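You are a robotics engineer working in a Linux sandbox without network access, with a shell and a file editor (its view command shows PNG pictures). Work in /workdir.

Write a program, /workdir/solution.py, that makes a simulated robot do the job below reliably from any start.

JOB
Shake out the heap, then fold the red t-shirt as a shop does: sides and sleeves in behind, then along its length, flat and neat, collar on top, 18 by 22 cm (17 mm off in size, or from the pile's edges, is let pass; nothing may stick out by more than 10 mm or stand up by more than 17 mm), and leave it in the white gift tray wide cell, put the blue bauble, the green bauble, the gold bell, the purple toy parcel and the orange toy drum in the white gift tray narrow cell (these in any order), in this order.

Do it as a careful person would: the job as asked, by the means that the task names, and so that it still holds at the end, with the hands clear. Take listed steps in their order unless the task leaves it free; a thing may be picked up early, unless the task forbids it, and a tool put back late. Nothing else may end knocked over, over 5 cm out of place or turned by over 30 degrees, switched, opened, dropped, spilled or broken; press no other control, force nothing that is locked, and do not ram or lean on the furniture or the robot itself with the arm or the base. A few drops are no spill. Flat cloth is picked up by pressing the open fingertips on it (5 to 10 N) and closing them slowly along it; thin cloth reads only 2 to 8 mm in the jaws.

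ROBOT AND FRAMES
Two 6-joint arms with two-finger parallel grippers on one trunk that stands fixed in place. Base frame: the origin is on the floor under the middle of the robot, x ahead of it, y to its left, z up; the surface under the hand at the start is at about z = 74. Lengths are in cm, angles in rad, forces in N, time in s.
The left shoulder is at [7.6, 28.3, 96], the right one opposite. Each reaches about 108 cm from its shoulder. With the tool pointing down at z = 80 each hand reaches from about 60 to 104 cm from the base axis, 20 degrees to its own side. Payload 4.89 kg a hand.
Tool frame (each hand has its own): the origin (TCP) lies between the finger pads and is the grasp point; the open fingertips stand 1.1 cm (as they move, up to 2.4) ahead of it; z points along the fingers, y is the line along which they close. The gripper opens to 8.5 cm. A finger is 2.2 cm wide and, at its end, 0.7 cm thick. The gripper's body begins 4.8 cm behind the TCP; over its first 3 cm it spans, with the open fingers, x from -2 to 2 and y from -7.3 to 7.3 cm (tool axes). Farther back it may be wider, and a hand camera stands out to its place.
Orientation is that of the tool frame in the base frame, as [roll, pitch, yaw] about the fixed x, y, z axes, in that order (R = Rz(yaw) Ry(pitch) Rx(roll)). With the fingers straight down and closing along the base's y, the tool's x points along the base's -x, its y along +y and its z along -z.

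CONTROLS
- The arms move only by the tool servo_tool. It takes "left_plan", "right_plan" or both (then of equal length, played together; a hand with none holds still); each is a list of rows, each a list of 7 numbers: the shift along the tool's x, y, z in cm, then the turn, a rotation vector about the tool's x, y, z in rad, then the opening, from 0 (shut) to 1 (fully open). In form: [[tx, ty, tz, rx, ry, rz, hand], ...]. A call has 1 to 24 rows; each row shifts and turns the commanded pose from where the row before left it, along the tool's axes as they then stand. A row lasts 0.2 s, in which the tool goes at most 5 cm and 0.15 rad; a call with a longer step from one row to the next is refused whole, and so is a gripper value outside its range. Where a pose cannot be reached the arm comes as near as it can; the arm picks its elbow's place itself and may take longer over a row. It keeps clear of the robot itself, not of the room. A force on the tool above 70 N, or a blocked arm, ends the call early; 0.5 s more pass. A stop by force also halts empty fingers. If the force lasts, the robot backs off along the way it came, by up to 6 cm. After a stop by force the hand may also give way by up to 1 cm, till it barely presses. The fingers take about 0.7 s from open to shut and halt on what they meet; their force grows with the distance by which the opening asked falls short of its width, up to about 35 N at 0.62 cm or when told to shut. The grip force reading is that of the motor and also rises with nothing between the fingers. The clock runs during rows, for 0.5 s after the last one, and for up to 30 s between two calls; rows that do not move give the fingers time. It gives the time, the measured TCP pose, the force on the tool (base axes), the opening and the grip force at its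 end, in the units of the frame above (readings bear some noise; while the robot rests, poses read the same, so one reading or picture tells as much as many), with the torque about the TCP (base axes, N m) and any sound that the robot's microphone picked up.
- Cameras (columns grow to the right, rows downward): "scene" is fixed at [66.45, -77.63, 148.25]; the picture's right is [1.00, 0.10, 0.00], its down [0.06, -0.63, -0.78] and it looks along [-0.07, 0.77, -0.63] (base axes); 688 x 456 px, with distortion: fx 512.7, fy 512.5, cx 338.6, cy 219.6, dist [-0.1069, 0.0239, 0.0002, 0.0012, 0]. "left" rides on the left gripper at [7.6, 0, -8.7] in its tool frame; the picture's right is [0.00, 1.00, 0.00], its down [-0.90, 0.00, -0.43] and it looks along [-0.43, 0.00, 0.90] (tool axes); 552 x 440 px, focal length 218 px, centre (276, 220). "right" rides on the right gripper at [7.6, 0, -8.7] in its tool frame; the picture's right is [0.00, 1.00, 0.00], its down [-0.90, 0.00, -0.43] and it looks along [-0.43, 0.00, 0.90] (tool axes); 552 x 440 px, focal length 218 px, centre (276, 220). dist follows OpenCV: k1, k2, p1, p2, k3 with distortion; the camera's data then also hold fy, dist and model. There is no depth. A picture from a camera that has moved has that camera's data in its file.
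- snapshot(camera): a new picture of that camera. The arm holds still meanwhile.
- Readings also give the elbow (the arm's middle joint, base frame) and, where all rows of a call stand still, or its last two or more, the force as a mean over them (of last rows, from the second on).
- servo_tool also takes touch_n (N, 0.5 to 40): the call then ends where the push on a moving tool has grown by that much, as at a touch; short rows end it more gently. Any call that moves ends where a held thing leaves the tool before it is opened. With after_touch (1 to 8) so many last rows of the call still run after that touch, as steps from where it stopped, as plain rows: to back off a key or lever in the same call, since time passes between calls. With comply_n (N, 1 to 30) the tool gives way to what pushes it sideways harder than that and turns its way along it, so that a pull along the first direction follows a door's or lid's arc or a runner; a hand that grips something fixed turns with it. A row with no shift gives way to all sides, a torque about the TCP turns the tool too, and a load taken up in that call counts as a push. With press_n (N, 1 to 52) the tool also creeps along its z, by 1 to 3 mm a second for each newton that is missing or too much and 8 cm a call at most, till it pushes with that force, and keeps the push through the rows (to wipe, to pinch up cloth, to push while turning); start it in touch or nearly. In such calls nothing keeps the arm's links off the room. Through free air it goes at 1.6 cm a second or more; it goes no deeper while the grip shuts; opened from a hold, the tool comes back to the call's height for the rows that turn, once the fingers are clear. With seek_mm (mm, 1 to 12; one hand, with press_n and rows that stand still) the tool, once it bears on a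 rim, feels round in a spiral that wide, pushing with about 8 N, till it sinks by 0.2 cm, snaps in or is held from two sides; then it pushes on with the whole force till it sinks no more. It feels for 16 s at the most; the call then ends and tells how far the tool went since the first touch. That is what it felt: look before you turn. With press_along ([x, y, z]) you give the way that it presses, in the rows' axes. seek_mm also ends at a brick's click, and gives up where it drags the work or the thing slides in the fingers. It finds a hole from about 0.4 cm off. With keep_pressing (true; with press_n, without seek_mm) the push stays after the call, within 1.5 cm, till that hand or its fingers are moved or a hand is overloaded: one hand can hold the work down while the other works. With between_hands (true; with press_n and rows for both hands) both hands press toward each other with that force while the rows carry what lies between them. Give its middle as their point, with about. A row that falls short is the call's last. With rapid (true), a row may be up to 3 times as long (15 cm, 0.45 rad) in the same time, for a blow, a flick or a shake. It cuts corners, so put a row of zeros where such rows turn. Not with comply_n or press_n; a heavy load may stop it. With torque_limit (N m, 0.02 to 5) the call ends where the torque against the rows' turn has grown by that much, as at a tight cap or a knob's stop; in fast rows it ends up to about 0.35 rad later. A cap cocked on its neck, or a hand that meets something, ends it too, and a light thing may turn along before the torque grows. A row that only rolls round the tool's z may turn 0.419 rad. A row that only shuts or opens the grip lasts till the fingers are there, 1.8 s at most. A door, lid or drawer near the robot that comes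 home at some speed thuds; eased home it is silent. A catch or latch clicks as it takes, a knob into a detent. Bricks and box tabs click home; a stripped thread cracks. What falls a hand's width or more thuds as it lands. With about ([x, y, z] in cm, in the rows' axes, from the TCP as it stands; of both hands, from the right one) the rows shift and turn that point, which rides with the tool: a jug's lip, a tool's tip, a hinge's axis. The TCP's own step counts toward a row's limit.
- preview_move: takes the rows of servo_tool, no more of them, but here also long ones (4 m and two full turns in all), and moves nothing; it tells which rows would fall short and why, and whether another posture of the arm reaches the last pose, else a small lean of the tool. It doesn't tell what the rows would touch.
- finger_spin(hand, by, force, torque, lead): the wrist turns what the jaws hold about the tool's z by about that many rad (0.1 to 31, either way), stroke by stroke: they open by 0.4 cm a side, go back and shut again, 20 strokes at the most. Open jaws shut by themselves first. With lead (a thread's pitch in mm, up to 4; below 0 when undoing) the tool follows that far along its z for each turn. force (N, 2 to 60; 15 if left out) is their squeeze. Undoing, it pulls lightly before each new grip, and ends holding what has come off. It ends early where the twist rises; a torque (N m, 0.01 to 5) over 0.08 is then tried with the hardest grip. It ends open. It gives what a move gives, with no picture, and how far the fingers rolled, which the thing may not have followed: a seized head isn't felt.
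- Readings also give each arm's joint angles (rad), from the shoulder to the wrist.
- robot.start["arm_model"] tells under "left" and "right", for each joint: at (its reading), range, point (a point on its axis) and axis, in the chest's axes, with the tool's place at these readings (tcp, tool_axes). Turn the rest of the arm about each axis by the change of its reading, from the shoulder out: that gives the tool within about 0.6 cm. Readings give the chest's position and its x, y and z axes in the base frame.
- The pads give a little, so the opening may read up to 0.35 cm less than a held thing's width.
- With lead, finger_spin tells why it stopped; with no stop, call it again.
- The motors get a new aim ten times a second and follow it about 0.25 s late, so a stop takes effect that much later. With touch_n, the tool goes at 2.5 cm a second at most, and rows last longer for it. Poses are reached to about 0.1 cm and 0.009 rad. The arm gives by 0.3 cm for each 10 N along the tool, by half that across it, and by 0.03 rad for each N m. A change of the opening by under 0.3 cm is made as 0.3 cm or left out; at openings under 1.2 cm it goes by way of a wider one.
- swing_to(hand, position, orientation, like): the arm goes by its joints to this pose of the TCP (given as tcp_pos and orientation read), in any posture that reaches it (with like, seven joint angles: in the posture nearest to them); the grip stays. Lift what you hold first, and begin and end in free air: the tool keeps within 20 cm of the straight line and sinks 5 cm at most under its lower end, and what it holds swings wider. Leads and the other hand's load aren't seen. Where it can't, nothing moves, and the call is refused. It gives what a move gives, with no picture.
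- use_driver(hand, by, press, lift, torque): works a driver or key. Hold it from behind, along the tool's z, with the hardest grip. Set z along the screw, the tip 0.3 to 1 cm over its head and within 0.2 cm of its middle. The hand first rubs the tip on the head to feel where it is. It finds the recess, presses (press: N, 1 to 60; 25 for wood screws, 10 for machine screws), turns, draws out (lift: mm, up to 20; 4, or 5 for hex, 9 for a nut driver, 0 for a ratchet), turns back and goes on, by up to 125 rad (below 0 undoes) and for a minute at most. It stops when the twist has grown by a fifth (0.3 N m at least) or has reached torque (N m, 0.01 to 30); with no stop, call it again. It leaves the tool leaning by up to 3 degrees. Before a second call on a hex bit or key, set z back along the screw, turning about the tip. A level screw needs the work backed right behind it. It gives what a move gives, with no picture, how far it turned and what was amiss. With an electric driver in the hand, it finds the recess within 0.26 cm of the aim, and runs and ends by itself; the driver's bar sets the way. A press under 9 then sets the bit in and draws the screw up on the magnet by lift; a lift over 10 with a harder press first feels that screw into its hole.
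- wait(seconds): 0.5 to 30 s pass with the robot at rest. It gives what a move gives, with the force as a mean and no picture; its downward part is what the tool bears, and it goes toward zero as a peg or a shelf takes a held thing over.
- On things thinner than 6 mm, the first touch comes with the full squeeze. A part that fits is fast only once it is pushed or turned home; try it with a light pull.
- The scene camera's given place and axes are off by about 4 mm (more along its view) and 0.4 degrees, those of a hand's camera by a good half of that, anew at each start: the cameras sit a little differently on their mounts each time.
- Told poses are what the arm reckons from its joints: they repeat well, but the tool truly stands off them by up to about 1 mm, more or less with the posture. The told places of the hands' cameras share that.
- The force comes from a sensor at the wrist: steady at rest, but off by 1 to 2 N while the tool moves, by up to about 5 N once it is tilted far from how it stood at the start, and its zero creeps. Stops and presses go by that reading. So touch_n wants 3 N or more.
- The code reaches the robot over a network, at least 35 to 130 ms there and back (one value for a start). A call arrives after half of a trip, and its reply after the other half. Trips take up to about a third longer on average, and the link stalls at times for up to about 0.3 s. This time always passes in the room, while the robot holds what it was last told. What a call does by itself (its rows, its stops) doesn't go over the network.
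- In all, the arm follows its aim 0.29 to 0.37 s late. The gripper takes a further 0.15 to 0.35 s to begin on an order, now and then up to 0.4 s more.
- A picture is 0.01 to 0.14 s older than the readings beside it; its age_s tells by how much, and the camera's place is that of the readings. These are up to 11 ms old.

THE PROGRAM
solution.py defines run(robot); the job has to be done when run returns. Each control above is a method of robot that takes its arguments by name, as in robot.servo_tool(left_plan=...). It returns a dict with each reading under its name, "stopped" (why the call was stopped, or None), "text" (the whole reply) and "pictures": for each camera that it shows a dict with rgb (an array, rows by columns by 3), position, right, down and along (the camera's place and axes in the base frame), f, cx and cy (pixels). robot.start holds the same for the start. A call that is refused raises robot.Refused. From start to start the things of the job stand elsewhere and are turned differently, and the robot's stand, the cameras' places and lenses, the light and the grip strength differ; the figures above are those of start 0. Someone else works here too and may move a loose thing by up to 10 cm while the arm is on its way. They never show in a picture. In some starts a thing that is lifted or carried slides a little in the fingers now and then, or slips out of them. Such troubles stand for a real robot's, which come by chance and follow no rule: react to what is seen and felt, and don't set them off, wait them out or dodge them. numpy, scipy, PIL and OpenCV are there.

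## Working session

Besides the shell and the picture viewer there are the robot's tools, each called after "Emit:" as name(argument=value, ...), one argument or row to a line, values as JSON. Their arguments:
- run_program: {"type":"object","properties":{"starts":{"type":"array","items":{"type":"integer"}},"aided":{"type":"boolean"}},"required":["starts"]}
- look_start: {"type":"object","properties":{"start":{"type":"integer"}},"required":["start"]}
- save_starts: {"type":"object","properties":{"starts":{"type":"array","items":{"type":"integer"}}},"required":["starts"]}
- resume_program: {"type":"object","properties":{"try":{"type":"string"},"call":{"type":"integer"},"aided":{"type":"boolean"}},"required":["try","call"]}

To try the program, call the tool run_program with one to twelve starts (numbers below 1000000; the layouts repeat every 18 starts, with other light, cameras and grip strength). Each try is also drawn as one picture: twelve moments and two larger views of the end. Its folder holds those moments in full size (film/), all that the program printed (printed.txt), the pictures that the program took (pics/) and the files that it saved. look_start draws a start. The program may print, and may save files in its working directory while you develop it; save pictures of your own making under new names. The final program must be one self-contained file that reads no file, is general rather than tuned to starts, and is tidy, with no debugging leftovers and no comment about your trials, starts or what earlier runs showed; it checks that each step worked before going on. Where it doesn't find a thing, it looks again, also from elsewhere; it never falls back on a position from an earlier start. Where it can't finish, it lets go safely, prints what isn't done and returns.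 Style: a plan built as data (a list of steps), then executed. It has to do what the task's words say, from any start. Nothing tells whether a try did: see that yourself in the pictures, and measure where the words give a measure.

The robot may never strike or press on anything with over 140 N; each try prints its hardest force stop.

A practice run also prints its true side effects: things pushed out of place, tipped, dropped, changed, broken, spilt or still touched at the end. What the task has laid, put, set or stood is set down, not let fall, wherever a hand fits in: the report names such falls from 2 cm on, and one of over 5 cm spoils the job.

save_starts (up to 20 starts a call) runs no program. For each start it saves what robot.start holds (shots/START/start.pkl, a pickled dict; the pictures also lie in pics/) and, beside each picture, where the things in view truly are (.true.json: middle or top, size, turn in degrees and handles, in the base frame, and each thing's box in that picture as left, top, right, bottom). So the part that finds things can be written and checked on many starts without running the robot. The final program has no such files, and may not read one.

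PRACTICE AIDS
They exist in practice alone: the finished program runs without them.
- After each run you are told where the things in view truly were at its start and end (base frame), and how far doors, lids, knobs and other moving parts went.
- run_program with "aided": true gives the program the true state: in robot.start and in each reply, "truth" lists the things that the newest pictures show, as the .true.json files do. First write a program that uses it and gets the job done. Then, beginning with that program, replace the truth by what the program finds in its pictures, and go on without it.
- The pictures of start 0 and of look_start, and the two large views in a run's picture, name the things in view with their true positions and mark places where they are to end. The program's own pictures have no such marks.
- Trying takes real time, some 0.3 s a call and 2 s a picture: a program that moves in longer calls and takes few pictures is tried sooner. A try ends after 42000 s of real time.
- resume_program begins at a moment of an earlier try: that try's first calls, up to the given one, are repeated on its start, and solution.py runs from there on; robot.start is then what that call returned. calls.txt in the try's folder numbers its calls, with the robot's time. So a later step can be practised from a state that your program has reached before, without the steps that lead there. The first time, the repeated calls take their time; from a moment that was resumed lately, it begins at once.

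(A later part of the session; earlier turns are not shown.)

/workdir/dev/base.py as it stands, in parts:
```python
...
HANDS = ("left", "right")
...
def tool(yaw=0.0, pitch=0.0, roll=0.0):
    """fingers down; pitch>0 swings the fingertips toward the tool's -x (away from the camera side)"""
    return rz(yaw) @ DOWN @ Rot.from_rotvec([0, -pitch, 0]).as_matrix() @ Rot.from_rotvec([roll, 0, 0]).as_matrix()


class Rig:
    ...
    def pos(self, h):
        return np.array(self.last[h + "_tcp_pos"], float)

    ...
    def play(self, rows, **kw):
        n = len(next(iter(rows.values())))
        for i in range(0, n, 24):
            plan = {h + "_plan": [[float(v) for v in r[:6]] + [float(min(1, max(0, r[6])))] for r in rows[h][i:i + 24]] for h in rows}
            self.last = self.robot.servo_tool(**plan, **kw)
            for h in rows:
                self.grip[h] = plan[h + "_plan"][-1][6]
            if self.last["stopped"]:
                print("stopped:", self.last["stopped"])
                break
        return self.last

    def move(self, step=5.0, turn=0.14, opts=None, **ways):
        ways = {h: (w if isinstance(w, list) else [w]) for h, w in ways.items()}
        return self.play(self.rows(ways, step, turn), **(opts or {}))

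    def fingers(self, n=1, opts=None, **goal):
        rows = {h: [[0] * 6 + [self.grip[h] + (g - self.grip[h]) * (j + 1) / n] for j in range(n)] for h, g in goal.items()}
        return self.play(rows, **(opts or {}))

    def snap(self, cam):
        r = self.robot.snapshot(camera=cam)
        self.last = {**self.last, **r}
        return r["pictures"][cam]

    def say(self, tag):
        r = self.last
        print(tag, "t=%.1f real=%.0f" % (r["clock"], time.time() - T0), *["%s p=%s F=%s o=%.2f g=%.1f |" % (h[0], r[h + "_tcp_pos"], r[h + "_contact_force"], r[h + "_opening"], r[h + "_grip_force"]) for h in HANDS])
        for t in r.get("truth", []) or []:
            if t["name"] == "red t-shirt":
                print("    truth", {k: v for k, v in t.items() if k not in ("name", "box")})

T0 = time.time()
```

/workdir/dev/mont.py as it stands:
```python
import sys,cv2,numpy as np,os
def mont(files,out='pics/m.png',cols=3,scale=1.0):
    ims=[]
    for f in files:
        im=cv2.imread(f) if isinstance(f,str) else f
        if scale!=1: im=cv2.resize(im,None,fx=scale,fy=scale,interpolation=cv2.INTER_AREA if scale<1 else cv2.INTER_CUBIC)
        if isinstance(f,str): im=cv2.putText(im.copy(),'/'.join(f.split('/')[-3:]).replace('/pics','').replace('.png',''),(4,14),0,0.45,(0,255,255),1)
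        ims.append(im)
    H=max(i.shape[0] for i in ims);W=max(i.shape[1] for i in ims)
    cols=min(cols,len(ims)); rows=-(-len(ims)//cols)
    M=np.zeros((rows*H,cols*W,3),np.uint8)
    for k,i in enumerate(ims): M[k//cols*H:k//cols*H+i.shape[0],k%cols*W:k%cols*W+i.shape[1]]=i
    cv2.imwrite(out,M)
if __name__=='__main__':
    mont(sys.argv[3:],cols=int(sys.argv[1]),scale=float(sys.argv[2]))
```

Emit:
run_program(
  starts=[0,1,3,4],
  aided=true,
)

```text
start 0: the program ran to its end; ended at 19 s after 7 calls; force stops 0; side effects: gift tee is still touched; picture: runs/003_start0/film.png
truly, at the start (base frame, cm): white gift tray wide cell top [56.0, 23.6, 74.4], turned -90.0 degrees; red t-shirt middle [50.0, -19.2, 77.6], its own corners (two of the hem, then the upper outer ends) [[43.8, -19.6, 74.1], [49.0, -19.1, 74.1], [53.7, -28.8, 74.1], [45.5, -12.3, 74.1]], the middle of its top edge [56.6, -20.7, 75.0], 18% lying open; blue bauble middle [37.0, 11.4, 76.5], turned -86.0 degrees; white gift tray narrow cell top [56.0, 8.6, 74.4], turned -90.0 degrees; green bauble middle [37.4, 5.4, 76.5], turned -86.0 degrees; gold bell middle [36.7, 17.4, 75.9], turned -86.0 degrees; purple toy parcel middle [36.3, 23.4, 75.8], turned -80.0 degrees; orange toy drum middle [35.9, 29.4, 75.7], turned -86.0 degrees; white gift tray middle [56.0, 20.5, 76.0], turned -90.0 degrees; trimmings card middle [36.7, 17.4, 74.4], turned -86.0 degrees; checked tea towel middle [89.7, 12.1, 76.9], its own corners [[81.0, 22.6, 76.1], [88.7, 21.5, 74.1], [95.7, 1.6, 74.2], [83.9, 17.1, 80.3]], 16% lying open
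truly, at the end (base frame, cm): white gift tray wide cell top [56.0, 23.6, 74.4], turned -90.0 degrees; red t-shirt middle [53.7, -19.1, 114.5], its own corners (two of the hem, then the upper outer ends) [[47.8, -17.0, 93.3], [50.1, -23.2, 108.3], [55.8, -19.1, 139.6], [55.8, -21.8, 94.8]], the middle of its top edge [47.6, -21.0, 117.7], 10% lying open; blue bauble middle [37.0, 11.4, 76.5], turned -86.0 degrees; white gift tray narrow cell top [56.0, 8.6, 74.4], turned -90.0 degrees; green bauble middle [37.4, 5.4, 76.5], turned -86.0 degrees; gold bell middle [36.7, 17.4, 75.9], turned -86.0 degrees; purple toy parcel middle [36.3, 23.4, 75.8], turned -80.0 degrees; orange toy drum middle [35.9, 29.4, 75.7], turned -86.0 degrees; white gift tray middle [56.0, 20.5, 76.0], turned -90.0 degrees; trimmings card middle [36.7, 17.4, 74.4], turned -86.0 degrees
above t=3.1 real=10 l p=[59.19, 34.57, 97.62] F=[0.1, -0.3, -0.1] o=8.51 g=0.1 | r p=[53.32, -27.92, 77.29] F=[-0.1, -0.2, 0.3] o=4.03 g=0.1 |
    truth {'centre': [50.0, -19.2, 77.5], 'corners': [[47.4, -29.7, 74.8], [59.2, -24.9, 76.8], [52.9, -10.1, 74.2], [41.7, -13.5, 75.1]], 'top_z': 86.0, 'own_corners': [[43.8, -19.6, 74.1], [49.0, -19.1, 74.1], [53.7, -28.9, 74.1], [45.5, -12.3, 74.1]], 'lies_open': 0.18, 'neck': [56.6, -20.7, 75.0]}
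stopped: stopped in row 4 (right hand): the force on the tool changed by as much as was asked; the commanded pose now lies on the row's line, as far along as the tool got
touch t=4.5 real=28 l p=[59.19, 34.56, 97.63] F=[0.1, -0.3, 0.1] o=8.51 g=0.0 | r p=[53.41, -27.86, 76.5] F=[-0.1, -0.2, 2.5] o=4.03 g=0.1 |
    truth {'centre': [50.0, -19.2, 77.5], 'corners': [[47.4, -29.7, 74.8], [59.1, -25.0, 76.4], [52.9, -10.1, 74.2], [41.7, -13.5, 75.1]], 'top_z': 85.9, 'own_corners': [[43.8, -19.6, 74.1], [49.0, -19.2, 74.1], [53.6, -28.9, 74.1], [45.5, -12.3, 74.1]], 'lies_open': 0.18, 'neck': [56.6, -20.7, 75.0]}
stopped in row 4 (right hand): the force on the tool changed by as much as was asked; the commanded pose now lies on the row's line, as far along as the tool got
shut t=13.2 real=165 l p=[59.18, 34.57, 97.63] F=[0.3, -0.1, -0.1] o=8.51 g=0.1 | r p=[53.46, -27.83, 76.66] F=[1.0, 0.7, 7.0] o=0.45 g=8.8 |
    truth {'centre': [50.0, -19.3, 77.4], 'corners': [[47.3, -29.7, 74.7], [58.1, -25.9, 76.4], [52.9, -10.1, 74.2], [41.7, -13.5, 75.1]], 'top_z': 85.9, 'own_corners': [[43.8, -19.6, 74.1], [49.1, -19.2, 74.1], [53.7, -28.5, 74.7], [45.5, -12.3, 74.1]], 'lies_open': 0.18, 'neck': [56.7, -20.7, 75.0]}
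hang t=18.5 real=233 l p=[55.02, 24.96, 109.87] F=[1.4, -0.9, -0.6] o=8.51 g=0.1 | r p=[55.02, -19.05, 141.57] F=[0.2, -0.2, -0.3] o=0.40 g=6.9 |
    truth {'centre': [53.7, -19.1, 114.5], 'corners': [[48.0, -25.1, 113.2], [59.3, -20.3, 95.2], [57.7, -10.1, 101.4], [45.8, -17.1, 95.8]], 'top_z': 140.7, 'own_corners': [[47.8, -17.1, 93.3], [50.2, -23.2, 108.3], [55.8, -19.1, 139.6], [55.9, -21.7, 94.8]], 'lies_open': 0.1, 'neck': [47.7, -21.1, 117.7]}

start 1: the program ran to its end; ended at 14 s after 7 calls; force stops 0; side effects: gift tee is still touched; picture: runs/003_start1/film.png
truly, at the start (base frame, cm): white gift tray wide cell top [56.0, 18.6, 74.4], turned -90.0 degrees; red t-shirt middle [49.0, -25.9, 77.6], its own corners (two of the hem, then the upper outer ends) [[55.2, -25.4, 74.1], [49.9, -25.9, 74.1], [45.3, -16.2, 74.1], [53.4, -32.7, 74.1]], the middle of its top edge [42.4, -24.4, 75.0], 18% lying open; blue bauble middle [35.7, 10.2, 76.5], turned -87.0 degrees; white gift tray narrow cell top [56.0, 3.6, 74.4], turned -90.0 degrees; green bauble middle [36.0, 4.2, 76.5], turned -87.0 degrees; gold bell middle [35.3, 16.1, 75.9], turned -87.0 degrees; purple toy parcel middle [34.9, 22.1, 75.8], turned -81.0 degrees; orange toy drum middle [34.6, 28.1, 75.7], turned -87.0 degrees; white gift tray middle [56.0, 15.5, 76.0], turned -90.0 degrees; trimmings card middle [35.3, 16.1, 74.4], turned -87.0 degrees; checked tea towel middle [89.7, 7.1, 76.9], its own corners [[81.0, 17.6, 76.1], [88.7, 16.5, 74.1], [95.7, -3.4, 74.2], [83.9, 12.1, 80.3]], 16% lying open
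truly, at the end (base frame, cm): white gift tray wide cell top [56.0, 18.6, 74.4], turned -90.0 degrees; red t-shirt middle [57.4, -26.7, 115.6], its own corners (two of the hem, then the upper outer ends) [[51.6, -27.0, 93.9], [64.3, -29.0, 109.8], [53.2, -25.7, 138.9], [61.6, -25.0, 96.2]], the middle of its top edge [53.4, -21.0, 119.1], 11% lying open; blue bauble middle [35.7, 10.2, 76.5], turned -87.0 degrees; white gift tray narrow cell top [56.0, 3.6, 74.4], turned -90.0 degrees; green bauble middle [36.0, 4.2, 76.5], turned -87.0 degrees; gold bell middle [35.3, 16.1, 75.9], turned -87.0 degrees; purple toy parcel middle [34.9, 22.1, 75.8], turned -81.0 degrees; orange toy drum middle [34.6, 28.1, 75.7], turned -87.0 degrees; white gift tray middle [56.0, 15.5, 76.0], turned -90.0 degrees; trimmings card middle [35.3, 16.1, 74.4], turned -87.0 degrees
above t=3.1 real=9 l p=[62.29, 35.22, 100.83] F=[-0.3, 0.3, 0.0] o=8.51 g=0.0 | r p=[45.62, -17.13, 77.21] F=[0.6, 0.4, -0.1] o=3.99 g=0.1 |
    truth {'centre': [49.0, -25.8, 77.5], 'corners': [[46.1, -34.9, 74.2], [57.2, -31.5, 75.1], [51.6, -15.4, 74.8], [39.8, -20.2, 76.7]], 'top_z': 86.2, 'own_corners': [[55.2, -25.4, 74.1], [49.9, -25.9, 74.1], [45.2, -16.2, 74.1], [53.4, -32.7, 74.1]], 'lies_open': 0.18, 'neck': [42.4, -24.3, 75.0]}
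stopped: stopped in row 4 (right hand): the force on the tool changed by as much as was asked; the commanded pose now lies on the row's line, as far along as the tool got
touch t=4.5 real=30 l p=[62.29, 35.21, 100.83] F=[-0.2, 0.1, -0.2] o=8.51 g=0.1 | r p=[45.7, -17.15, 76.54] F=[-0.3, 0.0, 2.0] o=4.03 g=1.2 |
    truth {'centre': [49.0, -25.8, 77.5], 'corners': [[46.1, -34.9, 74.2], [57.2, -31.5, 75.1], [51.6, -15.4, 74.8], [40.0, -19.9, 77.2]], 'top_z': 86.1, 'own_corners': [[55.2, -25.4, 74.1], [49.9, -25.9, 74.1], [45.4, -16.1, 74.1], [53.4, -32.7, 74.1]], 'lies_open': 0.18, 'neck': [42.3, -24.3, 75.0]}
stopped in row 4 (right hand): the force on the tool changed by as much as was asked; the commanded pose now lies on the row's line, as far along as the tool got
shut t=9.1 real=105 l p=[62.28, 35.21, 100.83] F=[-0.1, -0.2, -0.3] o=8.51 g=0.0 | r p=[45.73, -17.11, 76.71] F=[-1.5, -0.4, 8.5] o=0.40 g=20.1 |
    truth {'centre': [49.0, -25.7, 77.4], 'corners': [[46.1, -34.9, 74.2], [57.2, -31.5, 75.1], [51.7, -15.4, 74.7], [41.3, -18.8, 76.3]], 'top_z': 86.1, 'own_corners': [[55.2, -25.4, 74.1], [49.9, -25.8, 74.1], [45.5, -16.4, 74.0], [53.4, -32.7, 74.1]], 'lies_open': 0.17, 'neck': [42.3, -24.3, 75.0]}
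hang t=13.4 real=172 l p=[55.04, 24.99, 110.05] F=[-0.7, 0.1, 1.8] o=8.51 g=0.1 | r p=[54.14, -25.75, 141.78] F=[0.2, 0.5, -1.0] o=0.36 g=20.5 |
    truth {'centre': [57.4, -26.7, 115.6], 'corners': [[53.3, -33.8, 103.5], [64.6, -30.3, 109.8], [60.1, -21.1, 103.2], [51.6, -19.6, 123.8]], 'top_z': 140.6, 'own_corners': [[51.6, -26.8, 93.9], [64.3, -29.2, 109.8], [53.2, -25.7, 138.9], [61.6, -25.2, 96.2]], 'lies_open': 0.11, 'neck': [53.5, -21.1, 119.0]}

start 3: the program ran to its end; ended at 18 s after 7 calls; force stops 0; side effects: gift tee is still touched; picture: runs/003_start3/film.png
truly, at the start (base frame, cm): white gift tray wide cell top [66.0, 23.6, 74.4], turned -90.0 degrees; red t-shirt middle [60.0, -19.2, 77.6], its own corners (two of the hem, then the upper outer ends) [[53.8, -19.6, 74.1], [59.0, -19.2, 74.1], [63.7, -28.8, 74.1], [55.5, -12.4, 74.1]], the middle of its top edge [66.6, -20.7, 75.0], 18% lying open; blue bauble middle [45.8, 10.3, 76.5], turned -86.0 degrees; white gift tray narrow cell top [66.0, 8.6, 74.4], turned -90.0 degrees; green bauble middle [46.2, 4.3, 76.5], turned -86.0 degrees; gold bell middle [45.4, 16.3, 75.9], turned -86.0 degrees; purple toy parcel middle [45.0, 22.3, 75.8], turned -80.0 degrees; orange toy drum middle [44.6, 28.2, 75.7], turned -86.0 degrees; white gift tray middle [66.0, 20.5, 76.0], turned -90.0 degrees; trimmings card middle [45.4, 16.3, 74.4], turned -86.0 degrees
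truly, at the end (base frame, cm): white gift tray wide cell top [66.0, 23.6, 74.4], turned -90.0 degrees; red t-shirt middle [63.3, -20.2, 108.5], its own corners (two of the hem, then the upper outer ends) [[56.9, -21.5, 87.2], [62.3, -24.6, 102.0], [65.7, -20.5, 132.7], [66.4, -22.8, 88.8]], the middle of its top edge [57.4, -23.2, 111.7], 10% lying open; blue bauble middle [45.8, 10.3, 76.5], turned -86.0 degrees; white gift tray narrow cell top [66.0, 8.6, 74.4], turned -90.0 degrees; green bauble middle [46.2, 4.3, 76.5], turned -86.0 degrees; gold bell middle [45.4, 16.3, 75.9], turned -86.0 degrees; purple toy parcel middle [45.0, 22.3, 75.8], turned -80.0 degrees; orange toy drum middle [44.6, 28.2, 75.7], turned -86.0 degrees; white gift tray middle [66.0, 20.5, 76.0], turned -90.0 degrees; trimmings card middle [45.4, 16.3, 74.4], turned -86.0 degrees
above t=3.1 real=10 l p=[64.49, 36.65, 108.1] F=[0.5, -0.3, -0.1] o=8.51 g=0.1 | r p=[63.43, -27.87, 77.2] F=[0.1, -0.2, 0.5] o=4.05 g=0.0 |
    truth {'centre': [60.0, -19.2, 77.5], 'corners': [[57.4, -29.7, 74.8], [69.2, -24.9, 76.8], [62.9, -10.1, 74.2], [51.7, -13.5, 75.1]], 'top_z': 86.0, 'own_corners': [[53.8, -19.6, 74.1], [59.0, -19.2, 74.1], [63.7, -28.9, 74.1], [55.5, -12.4, 74.1]], 'lies_open': 0.18, 'neck': [66.6, -20.7, 75.0]}
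stopped: stopped in row 4 (right hand): the force on the tool changed by as much as was asked; the commanded pose now lies on the row's line, as far along as the tool got
touch t=4.5 real=30 l p=[64.5, 36.65, 108.1] F=[0.5, -0.4, 0.1] o=8.51 g=0.1 | r p=[63.37, -27.88, 76.54] F=[-0.6, 0.0, 2.3] o=4.05 g=0.0 |
    truth {'centre': [60.0, -19.3, 77.5], 'corners': [[57.4, -29.7, 74.8], [69.0, -25.0, 76.4], [62.9, -10.1, 74.2], [51.7, -13.5, 75.1]], 'top_z': 85.9, 'own_corners': [[53.8, -19.6, 74.1], [59.0, -19.2, 74.1], [63.7, -28.9, 74.1], [55.5, -12.4, 74.1]], 'lies_open': 0.18, 'neck': [66.6, -20.7, 75.0]}
stopped in row 4 (right hand): the force on the tool changed by as much as was asked; the commanded pose now lies on the row's line, as far along as the tool got
shut t=13.2 real=170 l p=[64.48, 36.65, 108.11] F=[0.2, -0.2, -0.2] o=8.51 g=0.0 | r p=[63.46, -27.88, 76.7] F=[0.7, 0.0, 7.0] o=0.48 g=7.2 |
    truth {'centre': [59.9, -19.3, 77.4], 'corners': [[57.3, -29.7, 74.7], [68.1, -25.9, 76.5], [62.9, -10.1, 74.2], [51.7, -13.5, 75.1]], 'top_z': 85.9, 'own_corners': [[53.8, -19.6, 74.1], [59.1, -19.2, 74.1], [63.6, -28.7, 74.1], [55.5, -12.4, 74.1]], 'lies_open': 0.17, 'neck': [66.6, -20.8, 75.0]}
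hang t=17.4 real=228 l p=[55.68, 25.85, 109.92] F=[-0.1, 0.7, 0.3] o=8.51 g=0.1 | r p=[64.87, -20.31, 135.38] F=[0.2, -0.3, 0.0] o=0.32 g=43.1 |
    truth {'centre': [63.4, -20.2, 108.5], 'corners': [[59.0, -27.3, 107.4], [69.4, -20.7, 89.3], [65.1, -10.9, 95.0], [55.2, -21.6, 89.6]], 'top_z': 134.4, 'own_corners': [[57.1, -21.0, 87.2], [62.1, -24.5, 101.9], [65.7, -20.5, 132.7], [66.5, -23.0, 88.8]], 'lies_open': 0.11, 'neck': [57.3, -23.3, 111.8]}

start 4: the program ran to its end; ended at 12 s after 7 calls; force stops 0; side effects: gift tee is still touched; picture: runs/003_start4/film.png
truly, at the start (base frame, cm): white gift tray wide cell top [56.0, 18.6, 74.4], turned -90.0 degrees; red t-shirt middle [49.0, -25.9, 77.6], its own corners (two of the hem, then the upper outer ends) [[55.2, -25.4, 74.1], [49.9, -25.9, 74.1], [45.3, -16.2, 74.1], [53.4, -32.7, 74.1]], the middle of its top edge [42.4, -24.4, 75.0], 18% lying open; blue bauble middle [36.9, 12.3, 76.5], turned -89.0 degrees; white gift tray narrow cell top [56.0, 3.6, 74.4], turned -90.0 degrees; green bauble middle [37.1, 6.3, 76.5], turned -89.0 degrees; gold bell middle [36.8, 18.3, 75.9], turned -89.0 degrees; purple toy parcel middle [36.7, 24.3, 75.8], turned -83.0 degrees; orange toy drum middle [36.6, 30.3, 75.7], turned -89.0 degrees; white gift tray middle [56.0, 15.5, 76.0], turned -90.0 degrees; trimmings card middle [36.8, 18.3, 74.4], turned -89.0 degrees
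truly, at the end (base frame, cm): white gift tray wide cell top [56.0, 18.6, 74.4], turned -90.0 degrees; red t-shirt middle [56.1, -26.2, 115.5], its own corners (two of the hem, then the upper outer ends) [[59.9, -32.0, 94.4], [60.4, -24.6, 108.7], [53.0, -25.4, 138.8], [55.6, -20.4, 96.2]], the middle of its top edge [63.8, -24.5, 119.6], 12% lying open; blue bauble middle [36.9, 12.3, 76.5], turned -89.0 degrees; white gift tray narrow cell top [56.0, 3.6, 74.4], turned -90.0 degrees; green bauble middle [37.1, 6.3, 76.5], turned -89.0 degrees; gold bell middle [36.8, 18.3, 75.9], turned -89.0 degrees; purple toy parcel middle [36.7, 24.3, 75.8], turned -83.0 degrees; orange toy drum middle [36.6, 30.3, 75.7], turned -89.0 degrees; white gift tray middle [56.0, 15.5, 76.0], turned -90.0 degrees; trimmings card middle [36.8, 18.3, 74.4], turned -89.0 degrees
above t=3.1 real=10 l p=[61.5, 40.17, 107.56] F=[0.0, -0.4, 0.2] o=8.53 g=0.0 | r p=[45.56, -17.1, 77.15] F=[-0.1, -0.3, 1.0] o=4.00 g=0.0 |
    truth {'centre': [49.0, -25.8, 77.5], 'corners': [[46.1, -34.9, 74.2], [57.2, -31.5, 75.1], [51.6, -15.4, 74.8], [39.8, -20.1, 76.7]], 'top_z': 86.2, 'own_corners': [[55.2, -25.4, 74.1], [49.9, -25.9, 74.1], [45.3, -16.2, 74.2], [53.4, -32.7, 74.1]], 'lies_open': 0.18, 'neck': [42.4, -24.3, 75.0]}
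stopped: stopped in row 4 (right hand): the force on the tool changed by as much as was asked; the commanded pose now lies on the row's line, as far along as the tool got
touch t=4.4 real=29 l p=[61.51, 40.16, 107.55] F=[0.2, -0.2, 0.2] o=8.53 g=0.1 | r p=[45.74, -17.1, 76.56] F=[0.2, -0.9, 2.7] o=4.03 g=0.0 |
    truth {'centre': [49.0, -25.8, 77.5], 'corners': [[46.1, -34.9, 74.2], [57.2, -31.5, 75.1], [51.6, -15.4, 74.8], [40.1, -19.9, 77.1]], 'top_z': 86.1, 'own_corners': [[55.2, -25.4, 74.1], [49.9, -25.9, 74.1], [45.4, -16.1, 74.1], [53.4, -32.7, 74.1]], 'lies_open': 0.18, 'neck': [42.3, -24.3, 75.0]}
stopped in row 4 (right hand): the force on the tool changed by as much as was asked; the commanded pose now lies on the row's line, as far along as the tool got
shut t=7.8 real=85 l p=[61.51, 40.16, 107.55] F=[0.1, 0.0, 0.1] o=8.53 g=0.1 | r p=[45.67, -17.09, 76.71] F=[-0.7, -0.6, 6.4] o=0.37 g=21.0 |
    truth {'centre': [49.0, -25.7, 77.4], 'corners': [[46.1, -34.9, 74.2], [57.2, -31.5, 75.1], [51.7, -15.3, 74.7], [41.2, -18.8, 76.3]], 'top_z': 86.1, 'own_corners': [[55.2, -25.4, 74.1], [49.9, -25.8, 74.1], [45.6, -16.4, 74.1], [53.4, -32.7, 74.1]], 'lies_open': 0.17, 'neck': [42.3, -24.3, 75.0]}
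hang t=12.1 real=155 l p=[55.02, 25.01, 110.02] F=[-0.7, 3.2, 1.7] o=8.53 g=0.1 | r p=[53.78, -25.67, 141.87] F=[-0.2, -0.3, -0.5] o=0.37 g=21.4 |
    truth {'centre': [56.1, -26.1, 115.5], 'corners': [[61.2, -33.4, 96.8], [64.8, -22.9, 114.8], [55.4, -19.5, 98.7], [47.1, -27.7, 101.4]], 'top_z': 140.7, 'own_corners': [[59.7, -32.0, 94.4], [60.5, -24.8, 108.7], [53.0, -25.4, 138.8], [56.0, -20.2, 96.2]], 'lies_open': 0.12, 'neck': [63.9, -24.8, 119.6]}
```

```bash
cd /workdir; ls runs
```

```text
002_start0
003_start0
003_start1
003_start3
003_start4
```

```bash
cd /workdir; python3 - <<'EOF'
import sys; sys.path.insert(0,'dev')
from mont import *
import glob
ims=[]
for s in [0,1,4]:
    f=glob.glob(f'runs/003_start{s}/pics/*_left.png'); f.sort()
    ims.append(cv2.resize(cv2.imread(f[-1])[::-1,::-1][60:330,170:380],None,fx=2,fy=2,interpolation=cv2.INTER_CUBIC))
f=sorted(glob.glob('runs/003_start0/pics/*_right.png'))[-1]
ims.append(cv2.imread(f)[:,60:480])
mont(ims,cols=4)
EOF
```

```text
(no output)
```

View /workdir/pics/m.png

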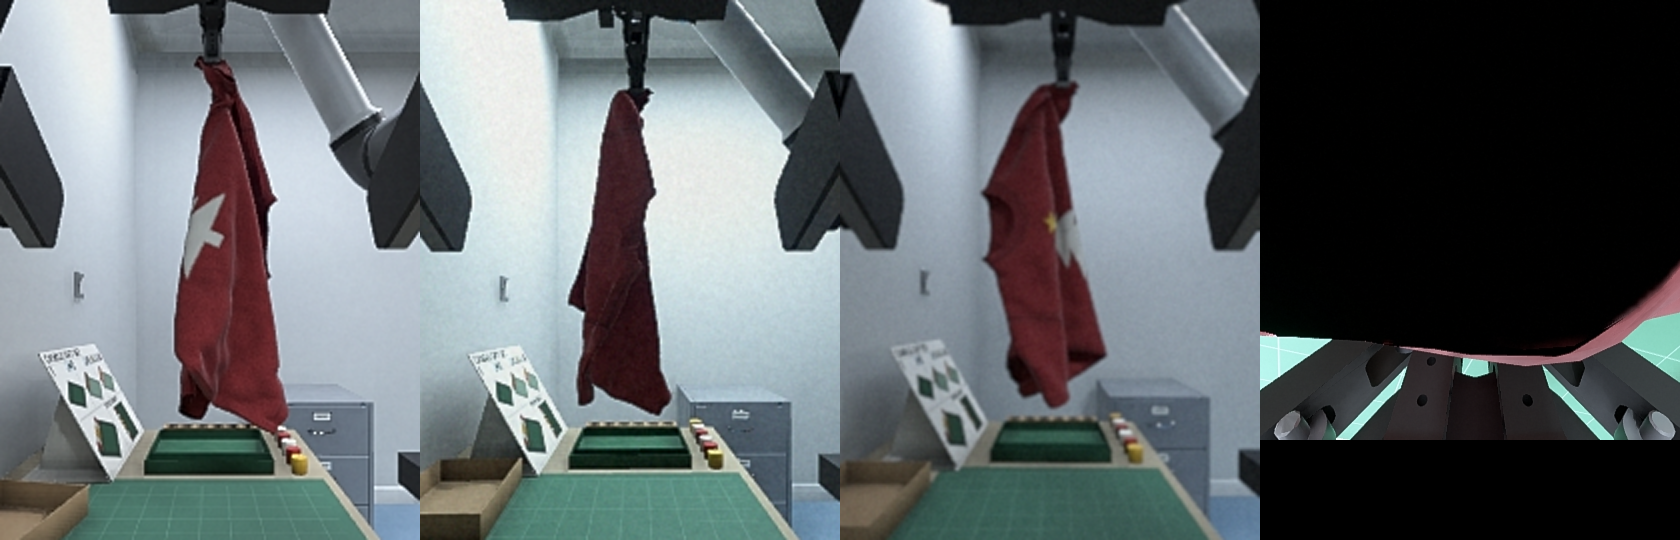

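```bash
cd /workdir; python3 - <<'EOF'
s=open('dev/base.py').read()
s=s[:s.index('    def say(self')]+'''    def say(self, tag):
        r = self.last
        log(tag, "t=%.1f real=%.0f" % (r["clock"], time.time() - T0), *["%s p=%s F=%s o=%.2f g=%.1f |" % (h[0], r[h + "_tcp_pos"], r[h + "_contact_force"], r[h + "_opening"], r[h + "_grip_force"]) for h in HANDS])
        for t in r.get("truth", []) or []:
            if t["name"] == "red t-shirt":
                log("    truth", {k: v for k, v in t.items() if k in ("own_corners", "neck", "top_z", "lies_open")})

T0 = time.time()
def log(*a):
    with open("log.txt", "a") as f:
        print(*a, file=f)
'''
s=s.replace('print("stopped:", self.last["stopped"])','log("stopped:", self.last["stopped"][:90])')
open('dev/base.py','w').write(s)
EOF
cat > dev/e3.py <<'EOF'
def thing(g, n):
    return [t for t in g.last["truth"] if t["name"] == n][0]

def pinch(g, h, xy, yaw, width=4.0):
    R = tool(yaw)
    g.move(**{h: [((*xy, 88), R, width / 8.5), ((*xy, 77.2), R)]})
    g.move(**{h: ((*xy, 75.5), R)}, step=0.5, opts=dict(touch_n=5))
    g.say("touch")
    g.fingers(n=3, opts=dict(press_n=6), **{h: 0})
    g.say("shut")

def run(robot):
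    g = Rig(robot)
    s = thing(g, "red t-shirt")
    tray = np.array(thing(g, "white gift tray")["centre"][:2])
    m = tray + (-0.5, -46.5)
    c = np.array(s["centre"][:2])
    p = np.array(s["own_corners"][2][:2])
    u = (p - c) / np.linalg.norm(p - c)
    p = p - 1.0 * u
    yaw = (np.arctan2(u[1], u[0]) + np.pi / 2) % np.pi - np.pi / 2
    pinch(g, "right", p, yaw)
    g.move(right=[((*p, 90),), ((m[0], m[1] + 15, 130), tool(0))])
    g.move(right=[((m[0], m[1] + 15, 120),), ((m[0], m[1] - 24, 82),)], left=[(None,), ((m[0], m[1] + 20, 100), tool(0, -0.3))], step=4)
    g.snap("scene")
    g.snap("left")
    g.say("laid")
    s = thing(g, "red t-shirt")
    p = np.array(s["own_corners"][3][:2])
    u = p - np.array(s["neck"][:2]); u /= np.linalg.norm(u)
    pinch(g, "left", p - 1.0 * u, 0)
    g.move(left=[((*g.pos("left")[:2], 90),), ((m[0] + 5, m[1] + 19, 122),)], right=[((*g.pos("right")[:2], 90),), ((m[0] + 5, m[1] - 19, 122),)])
    g.move(left=((m[0] + 5, m[1] + 26, 122),), right=((m[0] + 5, m[1] - 26, 122),), step=0.5, opts=dict(touch_n=4))
    g.snap("scene")
    g.say("stretched")
    yl, yr = g.pos("left")[1] - 0.5, g.pos("right")[1] + 0.5
    way = [(m[0] + 16, 117), (m[0] + 16, 112), (m[0] - 18, 80), (m[0] - 20, 77.5)]
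    g.move(left=[((x, yl, z),) for x, z in way], right=[((x, yr, z),) for x, z in way], step=4)
    g.say("down")
    g.fingers(left=0.5, right=0.5)
    g.move(left=[((m[0] - 20, yl, 90),), ((m[0], m[1] + 45, 110), tool(0), 1)], right=[((m[0] - 20, yr, 90),), ((m[0] + 10, m[1], 108), tool(0, -0.3), 1)])
    g.snap("right")
    g.snap("scene")
    g.say("flat")
EOF
cat dev/base.py dev/e3.py > solution.py
```

```text
(no output)
```

Emit:
run_program(
  starts=[0,1,4],
  aided=true,
)

```text
start 0: the program ran to its end; ended at 35 s after 18 calls; force stops 0; side effects: none; picture: runs/004_start0/film.png
truly, at the start (base frame, cm): white gift tray wide cell top [56.0, 23.6, 74.4], turned -90.0 degrees; red t-shirt middle [50.0, -19.2, 77.6], its own corners (two of the hem, then the upper outer ends) [[43.8, -19.6, 74.1], [49.0, -19.1, 74.1], [53.7, -28.8, 74.1], [45.5, -12.3, 74.1]], the middle of its top edge [56.6, -20.7, 75.0], 18% lying open; blue bauble middle [37.0, 11.4, 76.5], turned -86.0 degrees; white gift tray narrow cell top [56.0, 8.6, 74.4], turned -90.0 degrees; green bauble middle [37.4, 5.4, 76.5], turned -86.0 degrees; gold bell middle [36.7, 17.4, 75.9], turned -86.0 degrees; purple toy parcel middle [36.3, 23.4, 75.8], turned -80.0 degrees; orange toy drum middle [35.9, 29.4, 75.7], turned -86.0 degrees; white gift tray middle [56.0, 20.5, 76.0], turned -90.0 degrees; trimmings card middle [36.7, 17.4, 74.4], turned -86.0 degrees; checked tea towel middle [89.7, 12.1, 76.9], its own corners [[81.0, 22.6, 76.1], [88.7, 21.5, 74.1], [95.7, 1.6, 74.2], [83.9, 17.1, 80.3]], 16% lying open
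truly, at the end (base frame, cm): white gift tray wide cell top [56.0, 23.6, 74.4], turned -90.0 degrees; red t-shirt middle [69.7, -34.2, 75.8], its own corners (two of the hem, then the upper outer ends) [[64.9, -18.4, 74.2], [64.8, -44.7, 74.2], [73.5, -56.8, 74.4], [73.0, -13.4, 75.2]], the middle of its top edge [73.5, -35.8, 74.4], 31% lying open; blue bauble middle [37.0, 11.4, 76.5], turned -86.0 degrees; white gift tray narrow cell top [56.0, 8.6, 74.4], turned -90.0 degrees; green bauble middle [37.4, 5.4, 76.5], turned -86.0 degrees; gold bell middle [36.7, 17.4, 75.9], turned -86.0 degrees; purple toy parcel middle [36.3, 23.4, 75.8], turned -80.0 degrees; orange toy drum middle [35.9, 29.4, 75.7], turned -86.0 degrees; white gift tray middle [56.0, 20.5, 76.0], turned -90.0 degrees; shirt carton middle [86.9, -27.2, 76.5], turned -101.0 degrees; trimmings card middle [36.7, 17.4, 74.4], turned -86.0 degrees

start 1: the program ran to its end; ended at 40 s after 18 calls; force stops 0; side effects: none; picture: runs/004_start1/film.png
truly, at the start (base frame, cm): white gift tray wide cell top [56.0, 18.6, 74.4], turned -90.0 degrees; red t-shirt middle [49.0, -25.9, 77.6], its own corners (two of the hem, then the upper outer ends) [[55.2, -25.4, 74.1], [49.9, -25.9, 74.1], [45.3, -16.2, 74.1], [53.4, -32.7, 74.1]], the middle of its top edge [42.4, -24.4, 75.0], 18% lying open; blue bauble middle [35.7, 10.2, 76.5], turned -87.0 degrees; white gift tray narrow cell top [56.0, 3.6, 74.4], turned -90.0 degrees; green bauble middle [36.0, 4.2, 76.5], turned -87.0 degrees; gold bell middle [35.3, 16.1, 75.9], turned -87.0 degrees; purple toy parcel middle [34.9, 22.1, 75.8], turned -81.0 degrees; orange toy drum middle [34.6, 28.1, 75.7], turned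 -87.0 degrees; white gift tray middle [56.0, 15.5, 76.0], turned -90.0 degrees; trimmings card middle [35.3, 16.1, 74.4], turned -87.0 degrees; checked tea towel middle [89.7, 7.1, 76.9], its own corners [[81.0, 17.6, 76.1], [88.7, 16.5, 74.1], [95.7, -3.4, 74.2], [83.9, 12.1, 80.3]], 16% lying open
truly, at the end (base frame, cm): white gift tray wide cell top [56.0, 18.6, 74.4], turned -90.0 degrees; red t-shirt middle [63.4, -19.3, 75.5], its own corners (two of the hem, then the upper outer ends) [[58.8, 1.3, 78.0], [60.9, -21.9, 74.2], [58.4, -41.0, 75.1], [71.9, -7.0, 74.1]], the middle of its top edge [74.5, -27.2, 74.2], 38% lying open; blue bauble middle [35.7, 10.2, 76.5], turned -87.0 degrees; white gift tray narrow cell top [56.0, 3.6, 74.4], turned -90.0 degrees; green bauble middle [36.0, 4.2, 76.5], turned -87.0 degrees; gold bell middle [35.3, 16.1, 75.9], turned -87.0 degrees; purple toy parcel middle [34.9, 22.1, 75.8], turned -81.0 degrees; orange toy drum middle [34.6, 28.1, 75.7], turned -87.0 degrees; white gift tray middle [56.0, 15.5, 76.0], turned -90.0 degrees; shirt carton middle [86.3, -42.1, 76.5], turned -88.0 degrees; trimmings card middle [35.3, 16.1, 74.4], turned -87.0 degrees

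start 4: the program ran to its end; ended at 36 s after 18 calls; force stops 0; side effects: none; picture: runs/004_start4/film.png
truly, at the start (base frame, cm): white gift tray wide cell top [56.0, 18.6, 74.4], turned -90.0 degrees; red t-shirt middle [49.0, -25.9, 77.6], its own corners (two of the hem, then the upper outer ends) [[55.2, -25.4, 74.1], [49.9, -25.9, 74.1], [45.3, -16.2, 74.1], [53.4, -32.7, 74.1]], the middle of its top edge [42.4, -24.4, 75.0], 18% lying open; blue bauble middle [36.9, 12.3, 76.5], turned -89.0 degrees; white gift tray narrow cell top [56.0, 3.6, 74.4], turned -90.0 degrees; green bauble middle [37.1, 6.3, 76.5], turned -89.0 degrees; gold bell middle [36.8, 18.3, 75.9], turned -89.0 degrees; purple toy parcel middle [36.7, 24.3, 75.8], turned -83.0 degrees; orange toy drum middle [36.6, 30.3, 75.7], turned -89.0 degrees; white gift tray middle [56.0, 15.5, 76.0], turned -90.0 degrees; trimmings card middle [36.8, 18.3, 74.4], turned -89.0 degrees
truly, at the end (base frame, cm): white gift tray wide cell top [56.0, 18.6, 74.4], turned -90.0 degrees; red t-shirt middle [66.6, -39.0, 75.5], its own corners (two of the hem, then the upper outer ends) [[60.5, -22.8, 74.2], [60.8, -47.2, 74.2], [64.6, -58.8, 76.6], [65.7, -19.4, 74.5]], the middle of its top edge [76.3, -40.5, 74.6], 38% lying open; blue bauble middle [36.9, 12.3, 76.5], turned -89.0 degrees; white gift tray narrow cell top [56.0, 3.6, 74.4], turned -90.0 degrees; green bauble middle [37.1, 6.3, 76.5], turned -89.0 degrees; gold bell middle [36.8, 18.3, 75.9], turned -89.0 degrees; purple toy parcel middle [36.7, 24.3, 75.8], turned -83.0 degrees; orange toy drum middle [36.6, 30.3, 75.7], turned -89.0 degrees; white gift tray middle [56.0, 15.5, 76.0], turned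 -90.0 degrees; shirt carton middle [87.8, -36.0, 76.5], turned -92.0 degrees; trimmings card middle [36.8, 18.3, 74.4], turned -89.0 degrees
```

```bash
cd /workdir; ls runs runs/004_start0 runs/004_start0/pics | tr '\n' ' '; cat runs/004_start0/log.txt;  python3 dev/mont.py 4 0.72 $(for s in 0 1 4; do ls runs/004_start$s/pics/*.png | grep -v 000_ | head -4; done)
```

```text
runs: 002_start0 003_start0 003_start1 003_start3 003_start4 004_start0 004_start1 004_start4  runs/004_start0: calls.txt film film.png log.txt pics printed.txt solution.py  runs/004_start0/pics: 000_left.json 000_left.png 000_right.json 000_right.png 000_scene.json 000_scene.png 008_scene.json 008_scene.png 009_left.json 009_left.png 017_scene.json 017_scene.png 022_right.json 022_right.png 023_scene.json 023_scene.png stopped: stopped in row 4 (right hand): the force on the tool changed by as much as was asked; the 
touch t=4.5 real=22 l p=[59.19, 34.56, 97.63] F=[-0.3, -0.3, 0.0] o=8.51 g=0.0 | r p=[53.39, -27.9, 76.52] F=[0.0, -0.2, 2.6] o=4.03 g=0.1 |
    truth {'top_z': 85.9, 'own_corners': [[43.8, -19.6, 74.1], [49.0, -19.2, 74.1], [53.8, -28.9, 74.1], [45.5, -12.3, 74.1]], 'lies_open': 0.18, 'neck': [56.6, -20.7, 75.0]}
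shut t=7.8 real=65 l p=[59.18, 34.57, 97.63] F=[-0.2, -0.2, -0.2] o=8.51 g=0.1 | r p=[53.41, -27.89, 76.68] F=[1.0, 0.1, 5.2] o=0.35 g=35.2 |
    truth {'top_z': 85.9, 'own_corners': [[43.8, -19.6, 74.1], [49.1, -19.2, 74.1], [53.7, -28.6, 74.7], [45.5, -12.3, 74.1]], 'lies_open': 0.18, 'neck': [56.6, -20.7, 75.0]}
laid t=15.0 real=135 l p=[55.47, -6.0, 100.0] F=[0.0, -0.6, -1.1] o=8.51 g=0.0 | r p=[55.67, -50.24, 82.1] F=[0.2, 0.7, -0.5] o=0.32 g=35.3 |
    truth {'top_z': 81.0, 'own_corners': [[48.2, -17.4, 74.1], [56.9, -21.9, 74.7], [56.4, -50.3, 80.1], [58.6, -10.2, 74.9]], 'lies_open': 0.34, 'neck': [52.4, -32.1, 74.2]}
stopped: stopped in row 4 (left hand): the force on the tool changed by as much as was asked; the c
touch t=18.3 real=160 l p=[58.31, -11.26, 76.59] F=[0.1, -0.8, 1.8] o=4.00 g=0.1 | r p=[55.7, -50.17, 82.1] F=[0.2, 0.8, -0.2] o=0.32 g=35.2 |
    truth {'top_z': 81.0, 'own_corners': [[48.2, -17.4, 74.1], [57.0, -21.9, 74.7], [56.4, -50.3, 80.1], [58.8, -10.4, 74.1]], 'lies_open': 0.34, 'neck': [52.4, -32.1, 74.2]}
shut t=21.2 real=190 l p=[58.36, -11.3, 76.73] F=[-0.4, -1.5, 6.7] o=0.35 g=34.4 | r p=[55.69, -50.17, 82.1] F=[0.3, 0.7, -0.2] o=0.32 g=34.8 |
    truth {'top_z': 81.0, 'own_corners': [[48.2, -17.4, 74.1], [57.0, -21.8, 74.8], [56.4, -50.3, 80.1], [58.6, -11.2, 74.1]], 'lies_open': 0.33, 'neck': [52.6, -31.7, 74.2]}
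stopped: stopped in row 10 (right hand): the force on the tool changed by as much as was asked; the
stretched t=26.6 real=246 l p=[60.43, -3.3, 121.83] F=[0.2, -3.8, -0.1] o=0.35 g=34.7 | r p=[60.54, -48.6, 121.88] F=[-0.6, 2.8, -0.6] o=0.32 g=34.0 |
    truth {'top_z': 121.7, 'own_corners': [[57.7, -13.0, 90.7], [57.6, -42.5, 91.8], [61.2, -48.6, 119.9], [60.7, -3.3, 119.1]], 'lies_open': 0.17, 'neck': [60.6, -25.5, 113.5]}
down t=28.1 real=261 l p=[70.73, -3.65, 117.26] F=[-0.2, -2.5, 0.0] o=0.35 g=34.8 | r p=[71.43, -48.06, 117.09] F=[-0.3, 2.3, -0.1] o=0.32 g=34.9 |
    truth {'top_z': 116.8, 'own_corners': [[71.1, -12.6, 85.9], [71.6, -42.2, 86.7], [72.2, -48.1, 115.1], [71.0, -3.6, 114.6]], 'lies_open': 0.18, 'neck': [71.0, -25.4, 108.3]}
flat t=35.2 real=279 l p=[55.46, 18.86, 110.05] F=[0.0, -0.6, 0.2] o=8.48 g=0.1 | r p=[65.48, -26.14, 107.98] F=[0.2, 0.2, -0.1] o=8.51 g=0.1 |
    truth {'top_z': 80.3, 'own_corners': [[64.9, -18.4, 74.2], [64.8, -44.7, 74.2], [73.5, -56.8, 74.4], [73.0, -13.4, 75.2]], 'lies_open': 0.31, 'neck': [73.5, -35.8, 74.4]}
```

View /workdir/pics/m.png

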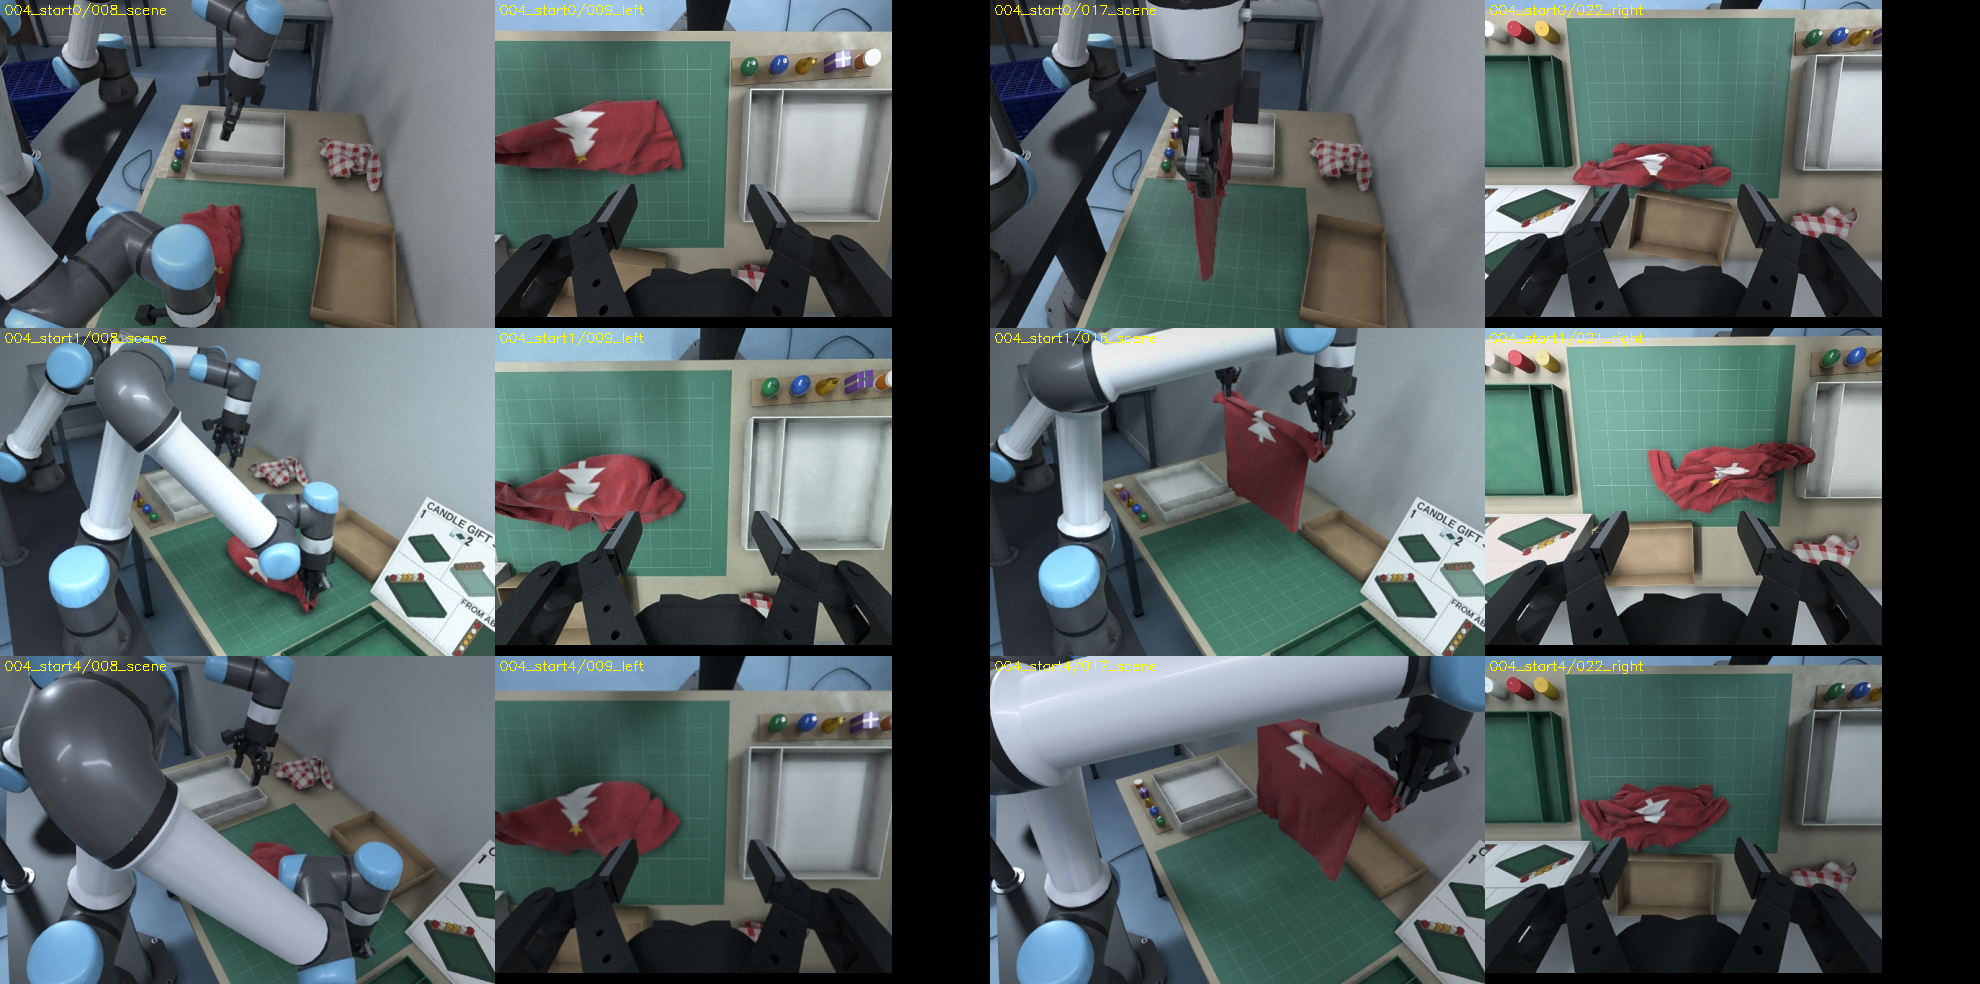

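```bash
cd /workdir; cat runs/004_start0/calls.txt | tr '\n' ';'; cat >> dev/base.py <<'EOF'


def stretch(h, p, R):
    """Distance from the shoulder to the first wrist joint (11.8 to 81.7 cm are possible)."""
    s = 1.0 if h == "left" else -1.0
    w = np.array(p, float) - 24.2 * R[:, 2] - (6.0, 42.0 * s, 96.0)
    r = np.hypot(w[0], w[1])
    if r < 13.5:
        return 0.0
    a = np.arctan2(w[1], w[0]) + s * np.arcsin(13.4 / r)
    out, side = np.array([np.cos(a), np.sin(a), 0]), np.array([-np.sin(a), np.cos(a), 0])
    a5 = np.cross(R[:, 2], side)
    a5 /= np.linalg.norm(a5)
    j4 = w - 10.0 * a5
    return float(np.hypot(j4 @ out, j4[2]))
EOF
cat dev/base.py > /tmp/b.py; cat >> /tmp/b.py <<'EOF'
print(stretch('left',[70.73, -3.65, 117.26],tool(0)), stretch('right',[64.87, -20.31, 135.38],tool(0)), stretch('right',[55.02, -19.05, 141.57],tool(0)))
for t in [0,0.3,0.6,0.9,1.2]:
    print(t,[round(stretch('left',p,tool(0,t)),1) for p in [(72,-3,117),(85,-15,112),(85,-15,76),(65,-35,76),(45,-50,76),(60,-15,125)]], [round(stretch('left',p,tool(np.arctan2(p[1]-42,p[0]-6),t)),1) for p in [(72,-3,117),(85,-15,112),(85,-15,76),(65,-35,76),(45,-50,76),(60,-15,125)]])
EOF
python3 /tmp/b.py
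cat > dev/e4.py <<'EOF'
def run(robot):
    g = Rig(robot)
    m = np.array([55.5, -26])
    yl, yr = g.pos("left")[1] - 0.5, g.pos("right")[1] + 0.5
    way = [(m[0] + 15, 110, 0.3), (m[0] + 15, 105, 0.3), (m[0] - 14, 80, 0), (m[0] - 17, 77.3, 0)]
    g.move(left=[((x, yl, z), tool(0, t)) for x, z, t in way], right=[((x, yr, z), tool(0, t)) for x, z, t in way], step=4)
    g.say("down")
    g.fingers(left=0.5, right=0.5)
    g.move(left=[((m[0] - 17, yl, 90),), ((m[0], m[1] + 45, 110), tool(0), 1)], right=[((m[0] - 17, yr, 90),), ((m[0] + 10, m[1], 108), tool(0, -0.3), 1)])
    g.snap("right")
    g.snap("scene")
    g.say("flat")
    g.move(right=((m[0] + 8, m[1], 95), tool(0, -0.3)))
    g.snap("right")
EOF
cat dev/base.py dev/e4.py > solution.py
```

```text
1 3.1 s servo_tool;2 4.5 s servo_tool;3 7.8 s servo_tool;4 10.9 s servo_tool;5 15.0 s servo_tool;6 15.0 s snapshot;7 15.1 s snapshot;8 17.0 s servo_tool;9 18.3 s servo_tool;10 21.2 s servo_tool;11 23.9 s servo_tool;12 26.6 s servo_tool;13 26.6 s snapshot;14 28.1 s servo_tool;15 29.6 s servo_tool;16 35.2 s servo_tool;17 35.3 s snapshot;18 35.3 s snapshot;81.85122180507965 81.68948299591887 81.66472512507045
0 [82.3, 95.4, 86.6, 86.2, 89.1, 85.8] [82.3, 95.4, 86.6, 86.2, 89.1, 85.8]
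0.3 [75.6, 88.9, 81.1, 82.1, 86.5, 80.2] [74.4, 87.5, 79.7, 79.3, 82.2, 78.0]
0.6 [69.1, 83.0, 77.2, 79.3, 84.9, 74.4] [66.7, 80.3, 74.6, 74.2, 77.1, 70.2]
0.9 [63.7, 78.5, 75.8, 78.5, 84.5, 69.1] [60.2, 74.7, 72.2, 71.8, 74.7, 63.2]
1.2 [60.5, 76.4, 77.5, 80.8, 86.5, 65.5] [55.9, 71.7, 72.9, 72.5, 75.4, 58.1]
```

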